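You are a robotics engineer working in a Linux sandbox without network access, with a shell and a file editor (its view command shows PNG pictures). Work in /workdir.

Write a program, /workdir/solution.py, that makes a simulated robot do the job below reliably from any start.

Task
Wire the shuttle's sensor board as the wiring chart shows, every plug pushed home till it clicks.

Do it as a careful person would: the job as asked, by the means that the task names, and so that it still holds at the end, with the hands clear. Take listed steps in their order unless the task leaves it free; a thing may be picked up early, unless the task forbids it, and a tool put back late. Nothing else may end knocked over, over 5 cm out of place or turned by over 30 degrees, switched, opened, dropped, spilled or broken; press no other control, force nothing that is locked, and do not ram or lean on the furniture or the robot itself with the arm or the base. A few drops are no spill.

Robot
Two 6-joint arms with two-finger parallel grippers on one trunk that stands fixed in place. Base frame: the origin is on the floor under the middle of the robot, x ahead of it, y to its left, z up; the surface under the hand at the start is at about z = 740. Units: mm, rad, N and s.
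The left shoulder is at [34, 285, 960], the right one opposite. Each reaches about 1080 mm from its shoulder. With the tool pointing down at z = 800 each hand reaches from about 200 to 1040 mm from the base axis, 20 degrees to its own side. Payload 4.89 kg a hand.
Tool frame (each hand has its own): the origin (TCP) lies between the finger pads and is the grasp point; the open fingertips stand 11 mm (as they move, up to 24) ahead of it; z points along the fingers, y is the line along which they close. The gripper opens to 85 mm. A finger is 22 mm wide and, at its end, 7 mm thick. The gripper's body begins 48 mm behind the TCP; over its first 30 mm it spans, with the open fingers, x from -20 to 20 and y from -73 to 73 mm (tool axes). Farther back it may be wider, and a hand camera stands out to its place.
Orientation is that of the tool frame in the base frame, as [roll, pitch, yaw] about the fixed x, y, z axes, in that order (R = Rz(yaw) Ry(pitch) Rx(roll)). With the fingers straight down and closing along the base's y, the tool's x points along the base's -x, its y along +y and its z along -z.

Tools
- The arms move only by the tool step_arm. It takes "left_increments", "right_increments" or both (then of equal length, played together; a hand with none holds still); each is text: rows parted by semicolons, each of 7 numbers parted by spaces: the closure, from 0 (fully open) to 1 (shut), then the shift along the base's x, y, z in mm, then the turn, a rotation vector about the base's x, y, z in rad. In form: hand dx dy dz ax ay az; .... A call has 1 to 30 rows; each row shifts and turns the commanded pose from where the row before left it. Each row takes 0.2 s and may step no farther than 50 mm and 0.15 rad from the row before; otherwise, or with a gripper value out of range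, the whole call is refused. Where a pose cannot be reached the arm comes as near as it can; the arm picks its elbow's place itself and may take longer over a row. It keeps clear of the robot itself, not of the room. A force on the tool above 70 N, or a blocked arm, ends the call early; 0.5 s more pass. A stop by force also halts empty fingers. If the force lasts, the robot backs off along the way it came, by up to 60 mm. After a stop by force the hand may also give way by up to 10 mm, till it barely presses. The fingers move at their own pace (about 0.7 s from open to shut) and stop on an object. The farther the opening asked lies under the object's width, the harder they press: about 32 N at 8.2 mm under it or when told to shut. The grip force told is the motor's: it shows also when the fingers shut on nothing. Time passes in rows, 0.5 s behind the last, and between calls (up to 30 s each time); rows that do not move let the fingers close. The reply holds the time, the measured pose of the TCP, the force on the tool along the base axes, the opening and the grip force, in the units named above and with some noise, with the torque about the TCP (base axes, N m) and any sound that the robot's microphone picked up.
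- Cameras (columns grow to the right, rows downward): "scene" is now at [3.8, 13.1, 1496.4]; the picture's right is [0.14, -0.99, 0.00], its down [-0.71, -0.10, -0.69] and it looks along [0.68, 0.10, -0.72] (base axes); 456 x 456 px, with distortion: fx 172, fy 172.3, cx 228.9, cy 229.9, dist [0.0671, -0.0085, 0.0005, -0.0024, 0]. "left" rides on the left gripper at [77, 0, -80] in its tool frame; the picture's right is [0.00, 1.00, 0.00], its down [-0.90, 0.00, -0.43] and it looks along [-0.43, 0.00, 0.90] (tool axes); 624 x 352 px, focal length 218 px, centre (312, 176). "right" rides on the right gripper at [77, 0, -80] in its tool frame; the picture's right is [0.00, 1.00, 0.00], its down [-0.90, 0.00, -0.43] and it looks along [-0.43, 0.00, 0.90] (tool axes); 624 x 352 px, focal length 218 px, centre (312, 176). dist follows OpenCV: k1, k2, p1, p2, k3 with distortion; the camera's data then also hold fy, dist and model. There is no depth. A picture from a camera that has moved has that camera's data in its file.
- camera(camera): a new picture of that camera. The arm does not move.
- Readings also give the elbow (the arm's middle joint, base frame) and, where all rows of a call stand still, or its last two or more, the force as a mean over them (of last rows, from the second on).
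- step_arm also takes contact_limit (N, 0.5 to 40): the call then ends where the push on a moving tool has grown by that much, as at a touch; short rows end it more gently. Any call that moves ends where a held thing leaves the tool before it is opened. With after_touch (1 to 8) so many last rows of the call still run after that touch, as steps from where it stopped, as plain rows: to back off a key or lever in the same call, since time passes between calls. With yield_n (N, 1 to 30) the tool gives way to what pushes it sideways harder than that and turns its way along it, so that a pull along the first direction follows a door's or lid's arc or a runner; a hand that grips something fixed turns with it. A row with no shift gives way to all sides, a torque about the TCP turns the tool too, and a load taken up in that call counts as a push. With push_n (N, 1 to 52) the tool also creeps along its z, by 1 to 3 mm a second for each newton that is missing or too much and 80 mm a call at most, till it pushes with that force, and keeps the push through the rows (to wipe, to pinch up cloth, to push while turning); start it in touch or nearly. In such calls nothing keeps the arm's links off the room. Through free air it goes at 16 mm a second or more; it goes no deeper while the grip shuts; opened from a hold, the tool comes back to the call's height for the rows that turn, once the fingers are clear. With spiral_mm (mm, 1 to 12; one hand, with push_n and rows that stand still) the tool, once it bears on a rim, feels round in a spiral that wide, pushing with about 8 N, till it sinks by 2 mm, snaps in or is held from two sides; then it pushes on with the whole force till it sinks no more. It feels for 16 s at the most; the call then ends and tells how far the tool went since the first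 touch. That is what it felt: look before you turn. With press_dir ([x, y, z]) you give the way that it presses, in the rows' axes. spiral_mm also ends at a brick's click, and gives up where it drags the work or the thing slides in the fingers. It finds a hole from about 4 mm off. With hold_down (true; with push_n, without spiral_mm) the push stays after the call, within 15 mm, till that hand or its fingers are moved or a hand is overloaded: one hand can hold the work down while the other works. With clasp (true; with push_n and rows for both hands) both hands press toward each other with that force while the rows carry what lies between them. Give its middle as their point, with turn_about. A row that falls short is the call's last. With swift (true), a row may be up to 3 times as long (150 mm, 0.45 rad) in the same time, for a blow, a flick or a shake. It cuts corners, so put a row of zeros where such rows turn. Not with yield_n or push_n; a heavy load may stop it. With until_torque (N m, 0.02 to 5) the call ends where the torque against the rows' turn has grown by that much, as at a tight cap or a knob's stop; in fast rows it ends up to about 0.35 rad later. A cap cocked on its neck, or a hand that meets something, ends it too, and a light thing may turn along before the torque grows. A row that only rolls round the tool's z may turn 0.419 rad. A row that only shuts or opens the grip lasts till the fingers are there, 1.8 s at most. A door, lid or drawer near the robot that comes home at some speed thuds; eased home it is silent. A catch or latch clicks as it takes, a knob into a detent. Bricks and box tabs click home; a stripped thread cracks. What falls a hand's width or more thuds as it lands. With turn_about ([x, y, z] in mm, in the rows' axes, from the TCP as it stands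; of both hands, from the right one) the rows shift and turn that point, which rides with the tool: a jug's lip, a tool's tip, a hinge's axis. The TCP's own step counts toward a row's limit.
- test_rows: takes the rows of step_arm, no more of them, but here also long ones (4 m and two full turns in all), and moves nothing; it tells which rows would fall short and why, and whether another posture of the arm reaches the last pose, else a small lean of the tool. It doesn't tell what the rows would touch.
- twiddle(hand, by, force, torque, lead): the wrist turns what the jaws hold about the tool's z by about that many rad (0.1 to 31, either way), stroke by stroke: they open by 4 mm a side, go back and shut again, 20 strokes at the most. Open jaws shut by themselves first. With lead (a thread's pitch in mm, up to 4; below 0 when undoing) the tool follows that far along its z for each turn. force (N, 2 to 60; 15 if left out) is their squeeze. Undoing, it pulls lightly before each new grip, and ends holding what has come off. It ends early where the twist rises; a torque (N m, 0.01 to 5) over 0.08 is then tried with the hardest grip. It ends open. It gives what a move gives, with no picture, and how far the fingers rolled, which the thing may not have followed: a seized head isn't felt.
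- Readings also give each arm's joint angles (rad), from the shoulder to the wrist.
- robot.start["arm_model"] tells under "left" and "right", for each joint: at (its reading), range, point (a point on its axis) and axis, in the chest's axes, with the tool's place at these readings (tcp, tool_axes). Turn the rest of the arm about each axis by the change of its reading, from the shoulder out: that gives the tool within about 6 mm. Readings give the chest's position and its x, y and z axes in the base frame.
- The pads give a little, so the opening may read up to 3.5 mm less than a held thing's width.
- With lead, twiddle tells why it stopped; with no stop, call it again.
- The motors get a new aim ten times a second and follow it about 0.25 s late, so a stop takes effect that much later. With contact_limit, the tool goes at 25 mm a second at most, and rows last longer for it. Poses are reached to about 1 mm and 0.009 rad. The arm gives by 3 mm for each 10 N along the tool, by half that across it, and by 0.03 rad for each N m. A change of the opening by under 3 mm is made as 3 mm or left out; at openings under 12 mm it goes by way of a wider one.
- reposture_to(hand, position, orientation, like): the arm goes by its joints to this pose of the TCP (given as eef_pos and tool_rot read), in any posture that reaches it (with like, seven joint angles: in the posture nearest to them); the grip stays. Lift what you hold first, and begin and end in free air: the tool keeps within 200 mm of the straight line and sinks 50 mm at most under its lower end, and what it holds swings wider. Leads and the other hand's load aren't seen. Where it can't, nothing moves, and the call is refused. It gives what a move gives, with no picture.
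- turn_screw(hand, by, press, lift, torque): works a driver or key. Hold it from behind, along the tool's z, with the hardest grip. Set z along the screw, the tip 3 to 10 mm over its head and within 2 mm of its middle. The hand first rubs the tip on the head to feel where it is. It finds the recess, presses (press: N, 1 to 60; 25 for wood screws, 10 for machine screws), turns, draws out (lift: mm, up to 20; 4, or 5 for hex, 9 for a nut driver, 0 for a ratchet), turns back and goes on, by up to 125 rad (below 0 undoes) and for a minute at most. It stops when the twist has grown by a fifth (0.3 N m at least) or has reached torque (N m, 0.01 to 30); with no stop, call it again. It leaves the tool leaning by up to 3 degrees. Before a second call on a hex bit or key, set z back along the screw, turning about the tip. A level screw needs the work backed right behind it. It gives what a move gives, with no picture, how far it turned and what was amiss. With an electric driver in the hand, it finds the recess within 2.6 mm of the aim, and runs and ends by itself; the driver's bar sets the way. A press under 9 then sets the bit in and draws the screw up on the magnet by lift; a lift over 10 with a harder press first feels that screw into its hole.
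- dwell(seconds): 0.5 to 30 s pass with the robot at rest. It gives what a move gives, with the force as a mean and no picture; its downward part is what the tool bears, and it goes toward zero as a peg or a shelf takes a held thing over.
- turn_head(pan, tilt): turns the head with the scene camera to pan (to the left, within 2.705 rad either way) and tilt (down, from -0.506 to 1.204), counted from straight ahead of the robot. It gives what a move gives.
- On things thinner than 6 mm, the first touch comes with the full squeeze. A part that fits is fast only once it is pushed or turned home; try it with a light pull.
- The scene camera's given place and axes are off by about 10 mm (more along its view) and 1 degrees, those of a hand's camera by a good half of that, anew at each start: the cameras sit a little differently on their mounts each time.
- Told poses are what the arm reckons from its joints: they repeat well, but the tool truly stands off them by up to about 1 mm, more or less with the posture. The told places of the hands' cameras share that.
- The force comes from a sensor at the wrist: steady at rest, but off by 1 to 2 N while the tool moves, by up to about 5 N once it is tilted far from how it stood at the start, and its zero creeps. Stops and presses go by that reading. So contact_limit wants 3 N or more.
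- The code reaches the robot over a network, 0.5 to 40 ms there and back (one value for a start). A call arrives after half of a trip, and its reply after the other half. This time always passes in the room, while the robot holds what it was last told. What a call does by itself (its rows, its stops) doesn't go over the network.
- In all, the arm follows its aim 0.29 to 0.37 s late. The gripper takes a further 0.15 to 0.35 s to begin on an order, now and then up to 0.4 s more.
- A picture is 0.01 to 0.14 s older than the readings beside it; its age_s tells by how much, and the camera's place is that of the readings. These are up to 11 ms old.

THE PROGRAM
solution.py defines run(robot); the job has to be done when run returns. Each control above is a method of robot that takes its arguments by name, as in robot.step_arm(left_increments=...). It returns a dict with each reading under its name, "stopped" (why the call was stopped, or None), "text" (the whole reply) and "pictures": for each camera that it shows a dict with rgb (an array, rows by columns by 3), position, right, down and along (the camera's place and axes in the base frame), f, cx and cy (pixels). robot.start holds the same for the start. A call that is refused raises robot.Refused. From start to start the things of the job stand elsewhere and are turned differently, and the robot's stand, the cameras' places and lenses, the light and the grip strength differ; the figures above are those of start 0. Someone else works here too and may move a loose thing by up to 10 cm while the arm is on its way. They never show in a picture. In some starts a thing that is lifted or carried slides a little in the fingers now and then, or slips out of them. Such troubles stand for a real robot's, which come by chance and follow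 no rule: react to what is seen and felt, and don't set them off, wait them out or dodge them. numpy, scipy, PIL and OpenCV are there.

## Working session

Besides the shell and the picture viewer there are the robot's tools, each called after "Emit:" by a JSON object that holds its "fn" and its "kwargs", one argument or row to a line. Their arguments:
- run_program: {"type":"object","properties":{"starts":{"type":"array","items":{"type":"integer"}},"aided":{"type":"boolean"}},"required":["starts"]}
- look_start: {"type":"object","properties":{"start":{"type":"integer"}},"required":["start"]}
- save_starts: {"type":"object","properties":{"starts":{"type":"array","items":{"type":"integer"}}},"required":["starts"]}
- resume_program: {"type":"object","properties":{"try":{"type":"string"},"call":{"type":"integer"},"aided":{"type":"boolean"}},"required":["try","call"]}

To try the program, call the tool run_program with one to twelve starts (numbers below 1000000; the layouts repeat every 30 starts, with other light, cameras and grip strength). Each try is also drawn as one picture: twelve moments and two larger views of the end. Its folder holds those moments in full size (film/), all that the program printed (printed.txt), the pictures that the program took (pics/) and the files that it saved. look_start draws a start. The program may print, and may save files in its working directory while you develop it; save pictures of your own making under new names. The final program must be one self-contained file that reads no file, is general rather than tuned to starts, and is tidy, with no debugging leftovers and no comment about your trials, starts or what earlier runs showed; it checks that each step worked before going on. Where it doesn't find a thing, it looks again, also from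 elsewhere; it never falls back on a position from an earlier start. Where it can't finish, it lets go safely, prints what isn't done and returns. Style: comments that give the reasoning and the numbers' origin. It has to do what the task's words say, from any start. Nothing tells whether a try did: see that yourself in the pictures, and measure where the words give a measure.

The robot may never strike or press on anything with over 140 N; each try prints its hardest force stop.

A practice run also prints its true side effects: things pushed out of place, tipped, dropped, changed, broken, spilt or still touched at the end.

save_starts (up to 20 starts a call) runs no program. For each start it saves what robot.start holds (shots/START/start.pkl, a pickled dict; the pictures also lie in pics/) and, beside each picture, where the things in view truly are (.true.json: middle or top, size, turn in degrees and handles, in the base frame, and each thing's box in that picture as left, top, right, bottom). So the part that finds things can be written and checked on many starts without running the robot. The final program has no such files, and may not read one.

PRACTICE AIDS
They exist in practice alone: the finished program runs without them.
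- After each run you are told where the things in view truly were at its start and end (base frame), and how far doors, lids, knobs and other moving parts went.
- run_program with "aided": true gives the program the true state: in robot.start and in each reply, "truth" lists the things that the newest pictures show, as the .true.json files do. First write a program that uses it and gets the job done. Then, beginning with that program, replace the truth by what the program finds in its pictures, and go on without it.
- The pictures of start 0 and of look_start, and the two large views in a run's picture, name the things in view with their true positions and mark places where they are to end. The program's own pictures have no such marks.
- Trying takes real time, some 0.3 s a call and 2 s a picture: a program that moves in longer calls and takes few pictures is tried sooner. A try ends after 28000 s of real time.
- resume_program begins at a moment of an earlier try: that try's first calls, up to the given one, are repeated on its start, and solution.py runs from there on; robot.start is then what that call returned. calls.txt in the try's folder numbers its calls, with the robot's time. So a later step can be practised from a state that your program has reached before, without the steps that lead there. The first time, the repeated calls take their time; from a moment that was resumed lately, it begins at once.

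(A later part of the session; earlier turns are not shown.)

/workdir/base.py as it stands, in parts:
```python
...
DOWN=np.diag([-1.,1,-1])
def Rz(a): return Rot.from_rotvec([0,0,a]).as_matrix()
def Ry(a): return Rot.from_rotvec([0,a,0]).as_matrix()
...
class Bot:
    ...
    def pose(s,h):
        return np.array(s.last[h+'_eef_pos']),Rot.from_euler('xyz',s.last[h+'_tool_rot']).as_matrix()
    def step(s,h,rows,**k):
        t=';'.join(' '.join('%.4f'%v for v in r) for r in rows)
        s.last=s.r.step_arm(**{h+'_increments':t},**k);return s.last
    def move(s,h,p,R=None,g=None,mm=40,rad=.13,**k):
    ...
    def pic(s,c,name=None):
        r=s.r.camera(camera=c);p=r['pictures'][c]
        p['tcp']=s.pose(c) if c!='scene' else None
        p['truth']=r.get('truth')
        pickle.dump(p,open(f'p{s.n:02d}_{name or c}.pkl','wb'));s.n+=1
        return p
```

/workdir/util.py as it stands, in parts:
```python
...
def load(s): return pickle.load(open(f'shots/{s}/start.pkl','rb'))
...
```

View /workdir/view/a.png

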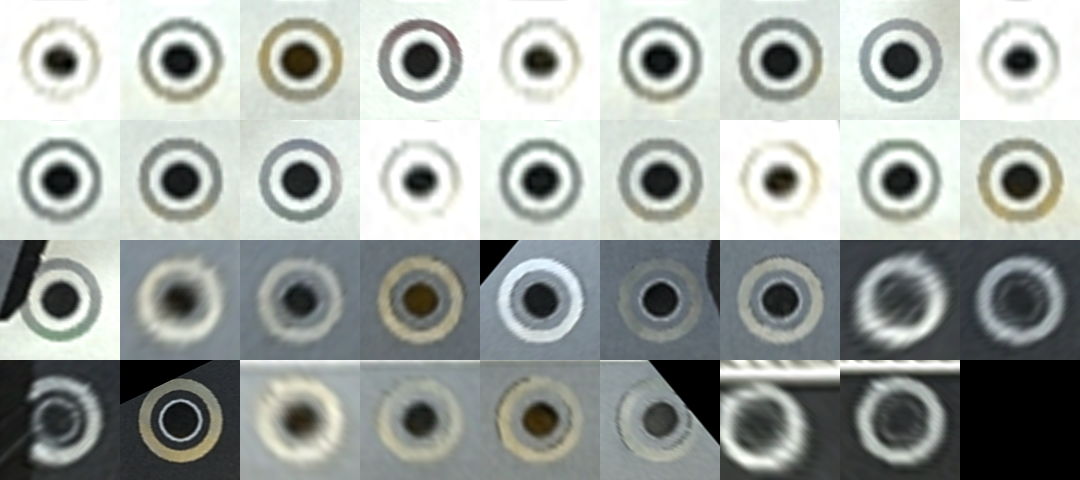

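```bash
cd /workdir && cat base.py > solution.py; cat >> solution.py <<'E'
def show(r,h): print('   ',r['time'],r[h+'_eef_pos'],r[h+'_contact_force'],r[h+'_torque'],r[h+'_width'],r[h+'_grasp_force'],r['stopped'],{k:v for k,v in r.items() if not k.startswith(('left','right','chest','head','text','truth','pictures','time','stopped'))})
def run(robot):
    b=Bot(robot);h='left';T=.3
    b.move('right',[600,-350,1060],DOWN)
    b.move(h,[600,300,800],DOWN,g=1-16/85)
    r=b.move(h,[600,300,750],mm=5,contact_limit=4);show(r,h);print(r['text'])
    b.move(h,[600,300,850],DOWN,g=1-34/85)
    c=np.array([783,287,748.]);a=np.radians(88);u=np.array([np.cos(a),np.sin(a),0])
    R=Rz(a)@Ry(-T)@DOWN
    G=c-5*u;off=13.5
    p=G-R[:,2]*off
    b.move(h,p+[0,0,60],R);b.pic(h)
    b.move(h,p,R,mm=10,contact_limit=6);b.pic(h)
    r=b.step(h,[[1,0,0,0,0,0,0]]);b.grip[h]=1;show(r,h)
    b.move(h,p+[0,0,60],R,mm=15);b.pic(h)
    R=Ry(-T)@DOWN
    S=np.array([890.3,79.9,791.8]);u=np.array([1.,0,0])
    p=S-35*u-R[:,2]*off
    b.move(h,p+[-30,0,20],R,mm=20)
    b.move(h,p+[-15,0,0],R,mm=20);b.pic(h)
    b.move('right',[800,-130,810],Rz(1.2)@Ry(-.3)@DOWN);b.pic('right')
    b.move(h,p+[-3,0,0],R,mm=20);b.pic(h)
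    for i in range(14):
        r=b.step(h,[[1,1.5,0,0,0,0,0],[1,0,0,0,0,0,0],[1,0,0,0,0,0,0]]);show(r,h)
        if abs(r[h+'_contact_force'][0])>35: break
    print(r['text'])
    b.pic(h);b.pic('right')
    for i in range(6):
        r=b.step(h,[[1,-1.5,0,0,0,0,0],[1,0,0,0,0,0,0],[1,0,0,0,0,0,0]]);show(r,h)
        if r[h+'_contact_force'][0]>3: break
    b.grip[h]=1-28/85
    r=b.step(h,[[b.grip[h],0,0,0,0,0,0]]);show(r,h)
    b.move(h,b.pose(h)[0]+[-10,0,60]);b.pic(h);p=b.pic('right');print(p['truth'])
E
```

```text
(no output)
```

Emit:
{"fn": "run_program", "kwargs": {
  "starts": [0],
  "aided": true
}}

```text
start 0: the program ran to its end; ended at 48 s after 40 calls; force stops 0; side effects: none; picture: runs/005_start0/film.png
truly, at the start (base frame, mm): blue lead middle [646.0, -72.0, 743.0]; blue plug middle [658.0, 191.0, 748.0], turned 175.0 degrees; blue plug middle [635.0, -334.0, 748.0], turned 0.0 degrees; yellow lead middle [844.0, 63.0, 743.0]; yellow plug middle [843.0, 326.0, 748.0], turned 178.0 degrees; yellow plug middle [846.0, -200.0, 748.0], turned 3.0 degrees; green lead middle [786.0, 24.0, 743.0]; green plug middle [783.0, 287.0, 748.0], turned 178.0 degrees; green plug middle [790.0, -239.0, 748.0], turned 3.0 degrees; white lead middle [727.0, -85.0, 743.0]; white plug middle [719.0, 178.0, 748.0], turned 179.0 degrees; white plug middle [737.0, -347.0, 748.0], turned 5.0 degrees; red lead middle [679.0, 143.0, 743.0]; red plug middle [663.0, 405.0, 748.0], turned -179.0 degrees; red plug middle [697.0, -119.0, 748.0], turned 6.0 degrees
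truly, at the end (base frame, mm): blue lead middle [646.0, -72.0, 743.0]; blue plug middle [658.0, 191.0, 748.0], turned 175.0 degrees; blue plug middle [635.0, -334.0, 748.0], turned 0.0 degrees; yellow lead middle [846.0, 64.0, 743.0]; yellow plug middle [850.0, 326.0, 748.0], turned -179.0 degrees; yellow plug middle [842.0, -199.0, 748.0], turned 23.0 degrees; green lead middle [774.0, -120.0, 743.0]; green plug middle [849.0, 120.0, 753.0], turned 52.0 degrees; green plug middle [784.0, -380.0, 748.0], turned 87.0 degrees; white lead middle [731.0, -83.0, 743.0]; white plug middle [724.0, 181.0, 748.0], turned 103.0 degrees; white plug middle [741.0, -346.0, 748.0], turned 65.0 degrees; red lead middle [679.0, 143.0, 743.0]; red plug middle [697.0, -119.0, 748.0], turned 6.0 degrees; wiring chart middle [1087.0, 43.0, 873.0], turned -86.0 degrees
0.003 -0.   ] None F [-0.3, -0.2, -2.1] w 27.6 t 47.9
[{'name': 'blue lead', 'centre': [646.0, -72.0, 743.0], 'corners': [[636.0, -306.0, 748.0], [656.0, 163.0, 748.0], [656.0, 163.0, 748.0], [636.0, -306.0, 748.0]], 'top_z': 748.0}, {'name': 'blue plug', 'centre': [658.0, 191.0, 748.0], 'size': [16.0, 16.0, 60.0], 'yaw': 175.0, 'tilt': 90, 'foot_top_z': [738.0, 757.0]}, {'name': 'blue plug', 'centre': [635.0, -334.0, 748.0], 'size': [16.0, 16.0, 60.0], 'yaw': 0.0, 'tilt': 90, 'foot_top_z': [738.0, 757.0]}, {'name': 'yellow lead', 'centre': [846.0, 64.0, 743.0], 'corners': [[841.0, -171.0, 748.0], [841.0, -171.0, 748.0], [852.0, 298.0, 748.0], [852.0, 298.0, 748.0]], 'top_z': 748.0}, {'name': 'yellow plug', 'centre': [850.0, 326.0, 748.0], 'size': [16.0, 16.0, 60.0], 'yaw': -179.0, 'tilt': 90, 'foot_top_z': [738.0, 757.0]}, {'name': 'yellow plug', 'centre': [842.0, -199.0, 748.0], 'size': [16.0, 16.0, 60.0], 'yaw': 18.0,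 'tilt': 90, 'foot_top_z': [740.0, 756.0]}, {'name': 'green lead', 'centre': [774.0, -120.0, 743.0], 'corners': [[780.0, -353.0, 748.0], [834.0, 97.0, 750.0], [834.0, 97.0, 750.0], [780.0, -353.0, 748.0]], 'top_z': 750.0}, {'name': 'green plug', 'centre': [849.0, 120.0, 753.0], 'size': [16.0, 16.0, 60.0], 'yaw': 51.0, 'tilt': 98, 'foot_top_z': [741.0, 766.0]}, {'name': 'green plug', 'centre': [784.0, -380.0, 748.0], 'size': [16.0, 16.0, 60.0], 'yaw': 86.0, 'tilt': 90, 'foot_top_z': [740.0, 756.0]}, {'name': 'white lead', 'centre': [731.0, -83.0, 743.0], 'corners': [[741.0, -318.0, 748.0], [741.0, -318.0, 748.0], [724.0, 153.0, 748.0], [724.0, 153.0, 748.0]], 'top_z': 748.0}, {'name': 'white plug', 'centre': [724.0, 181.0, 748.0], 'size': [16.0, 16.0, 60.0], 'yaw': 103.0, 'tilt': 90, 'foot_top_z': [740.0, 756.0]}, {'name': 'white plug', 'centre': [741.0, -346.0, 748.0], 'size': [16.0, 16.0, 60.0], 'yaw': 65.0, 'tilt': 90, 'foot_top_z': [740.0, 756.0]}, {'name': 'red lead', 'centre': [679.0, 143.0, 743.0], 'corners': [[695.0, -92.0, 748.0], [695.0, -92.0, 748.0], [664.0, 377.0, 748.0], [664.0, 377.0, 748.0]], 'top_z': 748.0}, {'name': 'red plug', 'centre': [663.0, 405.0, 748.0], 'size': [16.0, 16.0, 60.0], 'yaw': -179.0, 'tilt': 90, 'foot_top_z': [738.0, 757.0]}, {'name': 'red plug', 'centre': [697.0, -119.0, 748.0], 'size': [16.0, 16.0, 60.0], 'yaw': 6.0, 'tilt': 90, 'foot_top_z': [738.0, 757.0]}, {'name': 'wiring chart', 'centre': [1087.0, 43.0, 873.0], 'size': [420.0, 193.0, 265.0], 'yaw': -86.0, 'tilt': 0, 'foot_top_z': [740.0, 1005.0]}]
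```

```bash
cd /workdir; cat > mont.py <<'E'
import cv2,glob,pickle,numpy as np,sys
d=sorted(glob.glob('runs/*'))[-1] if sys.argv[1]=='last' else sys.argv[1]
fs=sorted(glob.glob(d+'/p*.pkl'))
if len(sys.argv)>2: fs=[fs[int(i)] for i in sys.argv[2:]]
ims=[cv2.rotate(pickle.load(open(f,'rb'))['rgb'][...,::-1].copy(),cv2.ROTATE_180) for f in fs]
if len(ims)%2: ims.append(ims[0]*0)
cv2.imwrite('view/a.png',np.vstack([np.hstack(ims[i:i+2]) for i in range(0,len(ims),2)]))
E
python3 mont.py last; cat $(ls -d runs/* | tail -1)/printed.txt | cut -c1-420 | grep -v -e ^chest -e elbow -e joint -e ^right_ -e ^head
```

```text
move right [ 600 -350 1060] err [-0.1  0.1 -0.1] [-0.002 -0.     0.   ] None F [0.1, 0.0, 0.9] w 85.1 t 1.5
move left [600 300 800] err [ 0.4 -0.1  0.2] [-0.002  0.    -0.002] None F [-0.2, 0.2, 0.6] w 16.0 t 4.0
move left [600 300 750] err [ 0.2  0.  14.2] [ 0.001 -0.001  0.   ] stopped in row 10 (left hand): the force on the tool changed by as much as was asked; the commanded pose now lies on the row's line, as far along as the tool got F [-0.2, -0.1, 1.3] w 16.0 t 6.5
    6.5 [600.2, 300.0, 764.2] [-0.2, -0.1, 1.3] [-0.02, -0.04, 0.03] 16.0 0.0 stopped in row 10 (left hand): the force on the tool changed by as much as was asked; the commanded pose now lies on the row's line, as far along as the tool got {}
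time: 6.5
left_eef_pos: [600.2, 300.0, 764.2]
left_tool_rot: [-3.141, 0.001, 3.14]
left_contact_force: [-0.2, -0.1, 1.3]
left_torque: [-0.02, -0.04, 0.03]
left_width: 16.0
left_grasp_force: 0.0
stopped in row 10 (left hand): the force on the tool changed by as much as was asked; the commanded pose now lies on the row's line, as far along as the tool got
move left [600 300 850] err [ 0.4 -0.4  0.1] [ 0.001 -0.004 -0.002] None F [-0.1, 0.0, -0.5] w 34.0 t 7.8
move left [782.7 278.  820.9] err [-0.6  0.4  0.1] [-0.009 -0.003 -0.001] None F [0.0, 0.3, -0.9] w 34.0 t 10.9
move left [782.7 278.  760.9] err [0.5 0.3 4.6] [-0.    -0.    -0.001] stopped in row 7 (left hand): the force on the tool changed by as much as was asked; the commanded pose now lies on the row's line, as far along as the tool got F [0.0, 0.2, 0.9] w 34.0 t 14.1
    15.6 [783.4, 278.4, 766.6] [0.7, 0.6, 2.5] [-0.12, 0.04, 0.06] 15.6 31.6 None {}
move left [782.7 278.  820.9] err [-0.7 -0.6 -0.8] [0.007 0.006 0.006] None F [0.0, 0.3, -0.9] w 15.6 t 17.0
move left [821.3  79.9 824.7] err [ 0.4 -0.2  0. ] [-0.002  0.001  0.   ] None F [-0.4, 0.2, -2.1] w 15.6 t 20.1
move left [836.3  79.9 804.7] err [-0.   0.1 -0.6] [-0.003  0.003  0.001] None F [-0.8, -0.5, -1.3] w 15.6 t 21.2
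move right [ 800 -130  810] err [-0.3  0.7 -0.4] [-0.002  0.003  0.001] None F [-0.8, -0.1, 0.1] w 85.1 t 23.9
move left [848.3  79.9 804.7] err [-0.3 -0.5  0.6] [ 0.006 -0.004  0.   ] None F [-0.8, -0.7, -2.1] w 15.6 t 24.8
    26.1 [850.1, 79.8, 805.3] [-0.6, 0.3, -1.8] [-0.05, -0.18, 0.01] 15.6 32.3 None {}
    27.3 [851.1, 79.8, 805.0] [-0.6, 0.0, -1.7] [-0.01, -0.17, 0.02] 15.6 31.7 None {}
    28.6 [852.2, 79.0, 804.7] [-3.5, 0.8, -1.5] [-0.05, -0.1, 0.0] 15.6 31.8 None {}
    29.9 [852.2, 79.0, 804.7] [-7.4, 0.6, -1.0] [-0.01, -0.15, 0.01] 15.6 31.9 None {}
    31.1 [852.3, 79.0, 804.9] [-13.4, 0.8, 0.7] [0.01, 0.01, 0.02] 15.6 32.1 None {}
    32.4 [852.4, 79.0, 805.0] [-16.6, 1.3, 1.3] [-0.05, 0.04, -0.01] 15.6 31.5 None {}
    33.7 [852.4, 78.9, 805.1] [-20.7, 3.2, 1.3] [0.06, 0.08, 0.09] 15.6 31.3 None {}
    34.9 [852.5, 78.9, 805.1] [-27.0, 3.7, 2.5] [0.1, 0.16, 0.12] 15.6 31.6 None {}
    36.2 [852.6, 79.0, 805.1] [-29.9, 4.3, 3.4] [0.04, 0.22, 0.1] 15.6 31.8 None {}
    37.5 [852.7, 79.2, 805.0] [-35.1, 4.0, 3.8] [0.07, 0.29, 0.13] 15.6 32.0 None {}
time: 37.5
left_eef_pos: [852.7, 79.2, 805.0]
left_tool_rot: [3.129, 0.277, 3.14]
left_contact_force: [-35.1, 4.0, 3.8]
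left_mean force: [-34.85, 4.28, 4.02]
left_torque: [0.07, 0.29, 0.13]
left_width: 15.6
left_grasp_force: 32.0
    38.8 [852.7, 79.2, 804.8] [-30.0, 3.8, 2.9] [0.08, 0.22, 0.13] 15.6 31.8 None {}
    40.1 [852.6, 79.2, 804.7] [-27.3, 4.0, 2.4] [0.04, 0.15, 0.1] 15.6 32.5 None {}
    41.3 [852.6, 79.1, 804.5] [-19.8, 3.1, 0.1] [0.07, 0.2, 0.1] 15.6 31.9 None {}
    42.6 [852.7, 79.1, 804.7] [-16.4, 1.1, -0.8] [-0.02, 0.06, 0.02] 15.6 32.2 None {}
    43.9 [852.7, 79.2, 804.6] [-12.9, 0.7, -1.4] [-0.02, 0.03, 0.01] 15.6 31.5 None {}
    45.1 [852.6, 79.2, 804.4] [-6.5, 0.6, -2.4] [-0.06, 0.0, 0.0] 15.6 32.0 None {}
    46.8 [852.5, 79.2, 804.5] [-0.9, 0.2, -1.7] [-0.03, -0.21, 0.0] 27.6 0.1 None {}
move left [842.5  79.2 864.5] err [1.6 0.1 0.4] [-0.    -0.003 -0.   ] None F [-0.3, -0.2, -2.1] w 27.6 t 47.9
[{'name': 'blue lead', 'centre': [646.0, -72.0, 743.0], 'corners': [[636.0, -306.0, 748.0], [656.0, 163.0, 748.0], [656.0, 163.0, 748.0], [636.0, -306.0, 748.0]], 'top_z': 748.0}, {'name': 'blue plug', 'centre': [658.0, 191.0, 748.0], 'size': [16.0, 16.0, 60.0], 'yaw': 175.0, 'tilt': 90, 'foot_top_z': [738.0, 757.0]}, {'name': 'blue plug', 'centre': [635.0, -334.0, 748.0], 'size': [16.0, 16.0, 60.0], 'yaw': 0.0, 'til
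```

View /workdir/view/a.png

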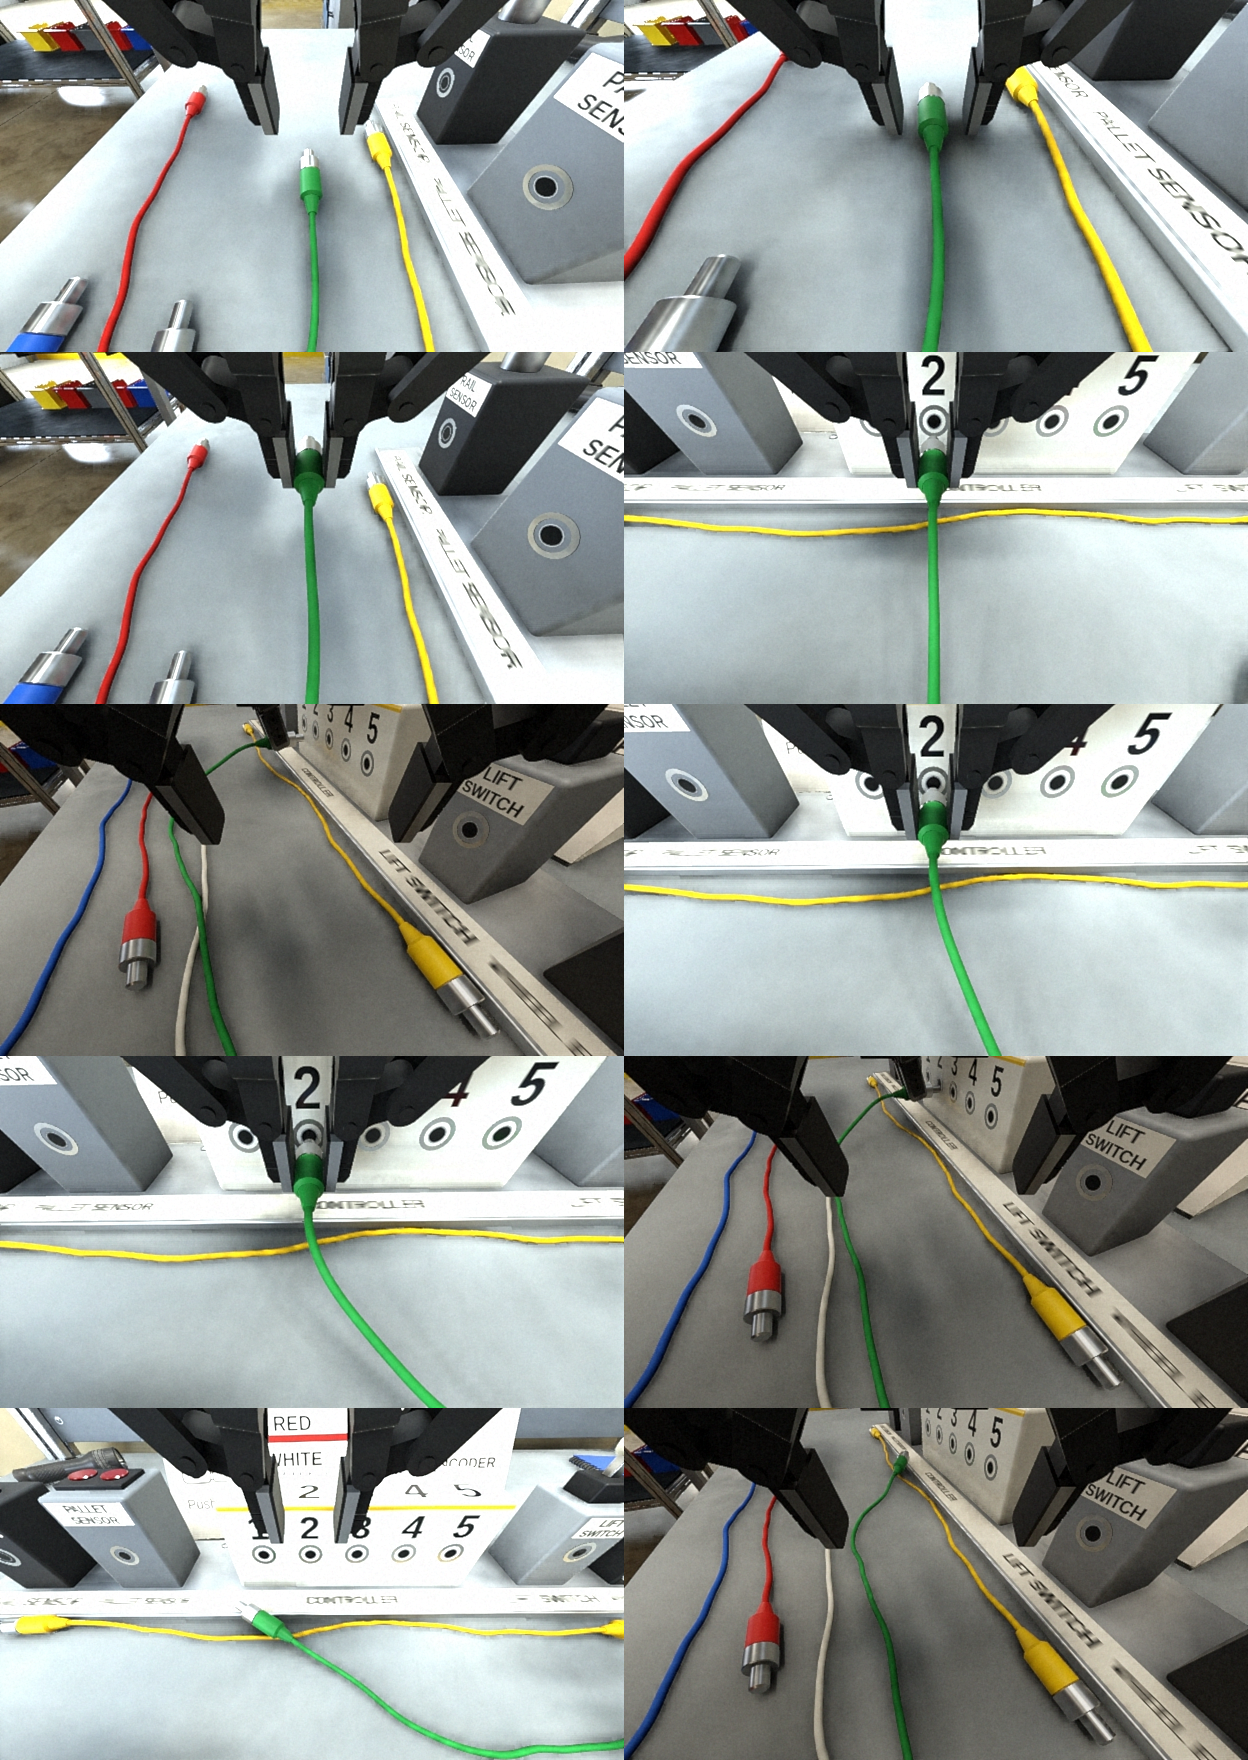

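```bash
cd /workdir && cat > base.py <<'E'
import numpy as np, cv2, pickle
from scipy.spatial.transform import Rotation as Rot
np.set_printoptions(precision=3,suppress=True,linewidth=160)
DOWN=np.diag([-1.,1,-1])
def Rz(a): return Rot.from_rotvec([0,0,a]).as_matrix()
def Ry(a): return Rot.from_rotvec([0,a,0]).as_matrix()
def Rx(a): return Rot.from_rotvec([a,0,0]).as_matrix()
def show(r,h): print('   ',r['time'],r[h+'_eef_pos'],r[h+'_contact_force'],r[h+'_torque'],r[h+'_width'],r['stopped'],{k:v for k,v in r.items() if not k.startswith(('left','right','chest','head','text','truth','pictures','time','stopped'))})
class Bot:
    def __init__(s,robot):
        s.r=robot;s.last=robot.start;s.grip={'left':0.,'right':0.};s.n=0
        s.cmd={h:s.pose(h) for h in s.grip}
    def pose(s,h):
        return np.array(s.last[h+'_eef_pos']),Rot.from_euler('xyz',s.last[h+'_tool_rot']).as_matrix()
    def step(s,h,rows,**k):
        t=';'.join(' '.join('%.5f'%v for v in r) for r in rows)
        s.last=s.r.step_arm(**{h+'_increments':t},**k)
        p,R=s.cmd[h]
        for r in rows: p=p+r[1:4];R=Rot.from_rotvec(r[4:]).as_matrix()@R
        s.cmd[h]=s.pose(h) if s.last['stopped'] or 'push_n' in k else (p,R)
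        return s.last
    def move(s,h,p,R=None,g=None,mm=40,rad=.13,v=False,**k):
        p0,R0=s.cmd[h]
        if g is not None: s.grip[h]=g
        if R is None: R=R0
        d=np.array(p,float)-p0;w=Rot.from_matrix(R@R0.T).as_rotvec()
        n=int(max(1,np.ceil(np.linalg.norm(d)/mm),np.ceil(np.linalg.norm(w)/rad)))
        rows=[[s.grip[h],*(d/n),*(w/n)]]*n
        for i in range(0,n,30):
            r=s.step(h,rows[i:i+30],**k)
            if r['stopped']: break
        p1,R1=s.pose(h)
        if v or r['stopped']: print('move',h,np.round(p,1),'err',np.round(p1-p,1),np.round(Rot.from_matrix(R1@R.T).as_rotvec(),3),r['stopped'],'F',r[h+'_contact_force'],'w',r[h+'_width'],'t',r['time'])
        return r
    def pic(s,c,name=None):
        s.last=r=s.r.camera(camera=c);p=r['pictures'][c]
        p['tcp']=s.pose(c) if c!='scene' else None
        p['truth']=r.get('truth');p['width']=r.get(c+'_width')
        pickle.dump(p,open(f'p{s.n:02d}_{name or c}.pkl','wb'));s.n+=1
        return p
E
cat base.py > solution.py; cat >> solution.py <<'E'
def plug(b,h,c,a,S,off,mode):
    T=.2;u=np.array([np.cos(a),np.sin(a),0])
    R=Rz(a)@Ry(-T)@DOWN
    G=np.array(c)-5*u;o=19.3
    p=G-R[:,2]*o
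    b.move(h,p+[0,0,120],R,g=1-32/85)
    b.move(h,p+[0,0,20],R)
    b.move(h,p,R,mm=10,contact_limit=6,v=1)
    r=b.step(h,[[1,0,0,0,0,0,0]]);b.grip[h]=1;show(r,h)
    b.move(h,p+[0,0,80],R,mm=15)
    R=Ry(-T)@DOWN
    u=np.array([1.,0,0])
    p=np.array(S)+off-35*u-R[:,2]*o
    b.move(h,p+[-40,0,40],R,mm=20)
    b.move(h,p+[-12,0,0],R,mm=20)
    b.move(h,p+[-5,0,0],R,mm=20,v=1);b.pic(h)
    if mode=='steps':
      for i in range(16):
        r=b.step(h,[[1,2,0,0,0,0,0],[1,0,0,0,0,0,0]]);show(r,h)
        if abs(r[h+'_contact_force'][0])>35: break
    else:
        r=b.step(h,[[1,0,0,0,0,0,0]]*3,push_n=30,spiral_mm=5,press_dir=[1,0,0]);show(r,h);print(r['text'].split('head pan')[1][:600])
    b.pic(h)
    for i in range(8):
        r=b.step(h,[[1,-2,0,0,0,0,0],[1,0,0,0,0,0,0]]);show(r,h)
        if r[h+'_contact_force'][0]>3: break
    b.grip[h]=1-28/85
    r=b.step(h,[[b.grip[h],0,0,0,0,0,0]]);show(r,h)
    b.move(h,b.pose(h)[0]+[-10,0,60]);p=b.pic(h);print([(t['name'],t['centre']) for t in p['truth'] if 'plug' in t['name']])
def run(robot):
    b=Bot(robot);h='left'
    b.move('right',[600,-350,1060],DOWN)
    plug(b,h,[783,287,748],np.radians(88),[890.3,79.9,791.8],np.array([0,0,0]),'steps')
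    plug(b,h,[663,405,748],np.radians(91),[890.3,-.2,791.8],np.array([0,2.5,2]),'spiral')
    plug(b,h,[658,191,748],np.radians(85),[890.3,345.1,791.6],np.array([0,2,0]),'steps')
    b.move(h,[650,50,1000],DOWN,g=0);b.pic(h)
E
```

```text
(no output)
```

Emit:
{"fn": "run_program", "kwargs": {
  "starts": [0],
  "aided": true
}}

```text
start 0: the program crashed; ended at 16 s after 10 calls; force stops 0; side effects: sb green lead a is still touched; picture: runs/006_start0/film.png
truly, at the start (base frame, mm): blue lead middle [646.0, -72.0, 743.0]; blue plug middle [658.0, 191.0, 748.0], turned 175.0 degrees; blue plug middle [635.0, -334.0, 748.0], turned 0.0 degrees; yellow lead middle [844.0, 63.0, 743.0]; yellow plug middle [843.0, 326.0, 748.0], turned 178.0 degrees; yellow plug middle [846.0, -200.0, 748.0], turned 3.0 degrees; green lead middle [786.0, 24.0, 743.0]; green plug middle [783.0, 287.0, 748.0], turned 178.0 degrees; green plug middle [790.0, -239.0, 748.0], turned 3.0 degrees; white lead middle [727.0, -85.0, 743.0]; white plug middle [719.0, 178.0, 748.0], turned 179.0 degrees; white plug middle [737.0, -347.0, 748.0], turned 5.0 degrees; red lead middle [679.0, 143.0, 743.0]; red plug middle [663.0, 405.0, 748.0], turned -179.0 degrees; red plug middle [697.0, -119.0, 748.0], turned 6.0 degrees
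truly, at the end (base frame, mm): blue lead middle [646.0, -72.0, 743.0]; blue plug middle [658.0, 191.0, 748.0], turned 175.0 degrees; blue plug middle [635.0, -334.0, 748.0], turned 0.0 degrees; yellow lead middle [844.0, 63.0, 743.0]; yellow plug middle [843.0, 326.0, 748.0], turned 178.0 degrees; yellow plug middle [846.0, -200.0, 748.0], turned 3.0 degrees; green lead middle [763.0, -57.0, 753.0]; green plug middle [854.0, 81.0, 791.0], turned 88.0 degrees; green plug middle [845.0, -286.0, 748.0], turned -162.0 degrees; white lead middle [732.0, -86.0, 743.0]; white plug middle [732.0, 178.0, 748.0], turned 144.0 degrees; white plug middle [745.0, -349.0, 748.0], turned 27.0 degrees; red lead middle [679.0, 143.0, 743.0]; red plug middle [697.0, -119.0, 748.0], turned 6.0 degrees; wiring chart middle [1087.0, 43.0, 873.0], turned -86.0 degrees
move left [782.7 278.2 766.9] err [-1.   0.5 -0.5] [0.001 0.002 0.   ] None F [0.6, 0.3, -0.3] w 32.5 t 7.3
    9.0 [781.7, 278.7, 766.4] [0.3, 0.3, -0.2] [-0.04, 0.02, 0.05] 15.6 None {}
move left [846.5  79.9 810.7] err [-1.   0.7 -0.7] [-0.004 -0.001 -0.004] None F [-0.4, -0.1, -1.1] w 15.6 t 16.3
Traceback (most recent call last):
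  File "solution.py", line 73, in run
    plug(b,h,[783,287,748],np.radians(88),[890.3,79.9,791.8],np.array([0,0,0]),'steps')
    ~~~~^^^^^^^^^^^^^^^^^^^^^^^^^^^^^^^^^^^^^^^^^^^^^^^^^^^^^^^^^^^^^^^^^^^^^^^^^^^^^^^
  File "solution.py", line 56, in plug
    b.move(h,p+[-5,0,0],R,mm=20,v=1);b.pic(h)
                                     ~~~~~^^^
  File "solution.py", line 37, in pic
    p['tcp']=s.pose(c) if c!='scene' else None
             ~~~~~~^^^
  File "solution.py", line 14, in pose
    return np.array(s.last[h+'_eef_pos']),Rot.from_euler('xyz',s.last[h+'_tool_rot']).as_matrix()
                    ~~~~~~^^^^^^^^^^^^^^
KeyError: 'left_eef_pos'
```

```bash
cd /workdir; python3 mont.py last 0 1 2 6 7 9; cat $(ls -d runs/* | tail -1)/printed.txt | cut -c1-520
```

```text
move left [782.7 278.2 766.9] err [-1.   0.5 -0.5] [0.001 0.002 0.   ] None F [0.6, 0.3, -0.3] w 32.5 t 7.3
    9.0 [781.7, 278.7, 766.4] [0.3, 0.3, -0.2] [-0.04, 0.02, 0.05] 15.6 None {}
move left [846.5  79.9 810.7] err [-1.   0.7 -0.7] [-0.004 -0.001 -0.004] None F [-0.4, -0.1, -1.1] w 15.6 t 16.3
Traceback (most recent call last):
  File "solution.py", line 73, in run
    plug(b,h,[783,287,748],np.radians(88),[890.3,79.9,791.8],np.array([0,0,0]),'steps')
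    ~~~~^^^^^^^^^^^^^^^^^^^^^^^^^^^^^^^^^^^^^^^^^^^^^^^^^^^^^^^^^^^^^^^^^^^^^^^^^^^^^^^
  File "solution.py", line 56, in plug
    b.move(h,p+[-5,0,0],R,mm=20,v=1);b.pic(h)
                                     ~~~~~^^^
  File "solution.py", line 37, in pic
    p['tcp']=s.pose(c) if c!='scene' else None
             ~~~~~~^^^
  File "solution.py", line 14, in pose
    return np.array(s.last[h+'_eef_pos']),Rot.from_euler('xyz',s.last[h+'_tool_rot']).as_matrix()
                    ~~~~~~^^^^^^^^^^^^^^
KeyError: 'left_eef_pos'Traceback (most recent call last):
  File "/workdir/mont.py", line 4, in <module>
    if len(sys.argv)>2: fs=[fs[int(i)] for i in sys.argv[2:]]
                            ~~^^^^^^^^
IndexError: list index out of range
```

View /workdir/view/a.png

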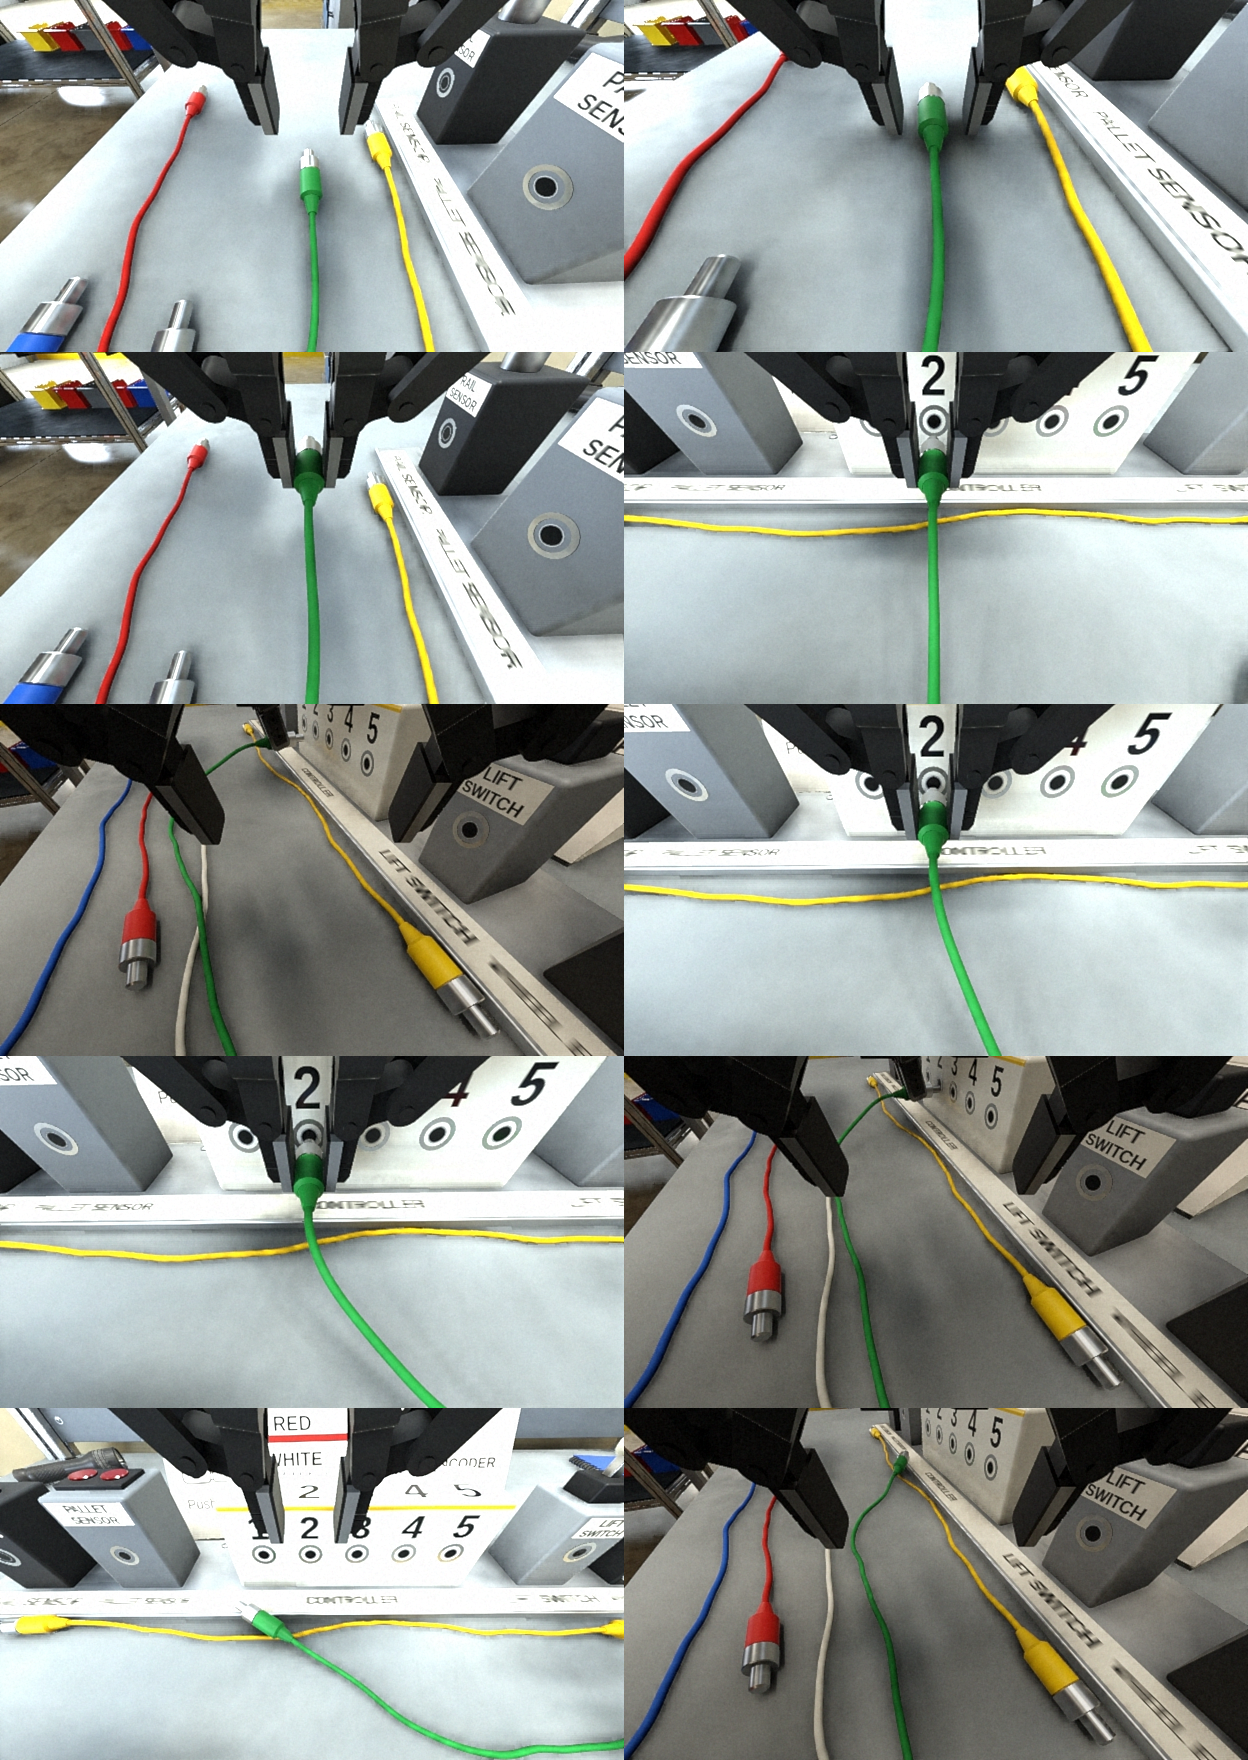

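```bash
cd /workdir && sed -i "s/s.last=r=s.r.camera/r=s.r.camera/; s/p\['width'\]=r.get(c+'_width')/p['width']=s.last.get(c+'_width')/" base.py solution.py && python3 -c "
from util import *
from scipy.spatial.transform import Rotation as Rot
for h in ('left','right'):
  A=[]
  for s in range(30):
    d=load(s);p=d['pictures'][h];R=Rot.from_euler('xyz',d[h+'_tool_rot']).as_matrix();t=np.array(d[h+'_eef_pos'])
    A.append(np.r_[R.T@(p['position']-t),R.T@p['right'],R.T@p['along']])
  print(np.mean(A,0).round(4),np.std(A,0).round(4))
"
```

```text
[ 7.69144e+01 -4.71000e-02 -8.02584e+01 -0.00000e+00  1.00000e+00
  3.00000e-04 -4.30200e-01 -3.00000e-04  9.02700e-01] [9.089e-01 9.754e-01 1.282e-01 1.200e-03 0.000e+00 1.100e-03 1.000e-03
 1.200e-03 5.000e-04]
[ 7.69574e+01 -3.09000e-02 -7.97389e+01 -0.00000e+00  1.00000e+00
 -0.00000e+00 -4.30300e-01 -0.00000e+00  9.02700e-01] [0.2462 0.2833 0.2228 0.0013 0.     0.0009 0.0009 0.001  0.0005]
```

Emit:
{"fn": "run_program", "kwargs": {
  "starts": [0],
  "aided": true
}}

```text
start 0: the program ran to its end; ended at 118 s after 91 calls; force stops 0; side effects: sb blue lead a on the floor; sb blue lead b on the floor; picture: runs/007_start0/film.png
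truly, at the start (base frame, mm): blue lead middle [646.0, -72.0, 743.0]; blue plug middle [658.0, 191.0, 748.0], turned 175.0 degrees; blue plug middle [635.0, -334.0, 748.0], turned 0.0 degrees; yellow lead middle [844.0, 63.0, 743.0]; yellow plug middle [843.0, 326.0, 748.0], turned 178.0 degrees; yellow plug middle [846.0, -200.0, 748.0], turned 3.0 degrees; green lead middle [786.0, 24.0, 743.0]; green plug middle [783.0, 287.0, 748.0], turned 178.0 degrees; green plug middle [790.0, -239.0, 748.0], turned 3.0 degrees; white lead middle [727.0, -85.0, 743.0]; white plug middle [719.0, 178.0, 748.0], turned 179.0 degrees; white plug middle [737.0, -347.0, 748.0], turned 5.0 degrees; red lead middle [679.0, 143.0, 743.0]; red plug middle [663.0, 405.0, 748.0], turned -179.0 degrees; red plug middle [697.0, -119.0, 748.0], turned 6.0 degrees
truly, at the end (base frame, mm): blue lead middle [515.0, -411.0, 4.0]; blue plug middle [601.0, -646.0, 8.0], turned -172.0 degrees; blue plug middle [324.0, -258.0, 8.0], turned 73.0 degrees; yellow lead middle [844.0, 63.0, 743.0]; yellow plug middle [843.0, 326.0, 748.0], turned 178.0 degrees; yellow plug middle [846.0, -200.0, 748.0], turned 3.0 degrees; green lead middle [748.0, -97.0, 751.0]; green plug middle [873.0, 80.0, 791.0], turned 82.0 degrees; green plug middle [726.0, -354.0, 748.0], turned 155.0 degrees; white lead middle [716.0, -83.0, 743.0]; white plug middle [718.0, 179.0, 748.0], turned 100.0 degrees; white plug middle [666.0, -340.0, 748.0], turned 40.0 degrees; red lead middle [680.0, -30.0, 753.0]; red plug middle [872.0, 0.0, 792.0], turned 85.0 degrees; red plug middle [642.0, -230.0, 748.0], turned -158.0 degrees
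1.5 -0.8] [0.001 0.001 0.006] None F [-1.2, 0.2, -0.8] w 0.0 t 86.4
    87.5 [848.9, 346.2, 809.5] [-1.0, 0.0, -1.3] [-0.02, -0.18, 0.01] 0.0 None {}
    88.6 [851.0, 345.6, 809.5] [-0.9, 0.0, -0.9] [0.01, -0.16, 0.01] 0.0 None {}
    89.6 [853.1, 345.6, 809.6] [-1.3, -0.1, -1.0] [0.01, -0.22, 0.01] 0.0 None {}
    90.7 [855.0, 346.2, 809.5] [-0.8, -0.1, -1.0] [0.01, -0.16, 0.0] 0.0 None {}
    91.8 [856.9, 345.3, 809.5] [-0.3, -0.1, -0.7] [0.0, -0.08, 0.01] 0.0 None {}
    92.8 [858.9, 345.5, 809.5] [-0.6, 0.0, -1.3] [-0.01, -0.14, 0.0] 0.0 None {}
    93.9 [860.9, 345.7, 809.3] [-1.1, -0.3, -1.1] [0.04, -0.19, 0.01] 0.0 None {}
    95.0 [862.7, 346.0, 809.5] [-1.1, -0.3, -1.2] [0.05, -0.2, 0.01] 0.0 None {}
    96.0 [865.2, 345.4, 809.6] [-1.1, 0.3, -0.9] [-0.04, -0.19, 0.0] 0.0 None {}
    97.1 [867.0, 345.5, 809.7] [-0.5, -0.2, -0.9] [0.03, -0.11, 0.01] 0.0 None {}
    98.2 [869.1, 346.2, 809.7] [-0.5, 0.4, -1.4] [-0.06, -0.13, 0.0] 0.0 None {}
    99.2 [871.1, 346.2, 809.7] [-0.1, -0.3, -1.6] [0.05, -0.08, 0.01] 0.0 None {}
    100.3 [873.1, 345.6, 809.6] [-1.0, -0.3, -0.8] [0.03, -0.17, 0.0] 0.0 None {}
    101.4 [875.0, 345.9, 809.4] [-1.1, -0.4, -1.0] [0.05, -0.19, 0.01] 0.0 None {}
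    102.4 [875.6, 345.9, 809.8] [-7.0, -0.6, 0.3] [0.01, -0.11, 0.02] 0.0 None {}
    103.5 [875.8, 345.6, 809.9] [-11.3, 1.2, 0.9] [0.01, 0.02, 0.06] 0.0 None {}
    104.6 [875.6, 345.7, 809.8] [-5.5, -0.3, -0.4] [0.03, -0.09, 0.02] 0.0 None {}
    105.7 [875.4, 345.7, 809.7] [-1.4, -0.3, -1.1] [0.04, -0.13, 0.01] 0.0 None {}
    106.7 [873.4, 345.7, 809.7] [-0.6, -0.3, -1.2] [0.05, -0.14, 0.0] 0.0 None {}
    107.8 [871.1, 346.1, 809.6] [-0.1, -0.5, -1.1] [0.09, -0.08, 0.01] 0.0 None {}
    108.9 [869.1, 345.9, 809.7] [0.2, -0.1, -1.3] [0.03, -0.04, -0.01] 0.0 None {}
    109.9 [867.1, 345.5, 809.6] [0.4, -0.2, -1.0] [0.05, 0.01, 0.0] 0.0 None {}
    111.0 [865.1, 345.3, 809.8] [-0.2, -0.1, -1.0] [0.03, -0.07, 0.01] 0.0 None {}
    112.1 [863.2, 346.2, 809.7] [0.2, -0.2, -1.1] [0.04, -0.02, 0.0] 0.0 None {}
    113.9 [863.2, 346.2, 809.7] [0.0, -0.3, -1.3] [0.06, -0.06, 0.01] 27.9 None {}
[('blue plug', [601.0, -646.0, 8.0]), ('blue plug', [324.0, -258.0, 8.0]), ('yellow plug', [843.0, 326.0, 748.0]), ('yellow plug', [846.0, -200.0, 748.0]), ('green plug', [873.0, 80.0, 791.0]), ('green plug', [726.0, -354.0, 748.0]), ('white plug', [718.0, 179.0, 748.0]), ('white plug', [666.0, -340.0, 748.0]), ('red plug', [872.0, 0.0, 792.0]), ('red plug', [642.0, -230.0, 748.0])]
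```

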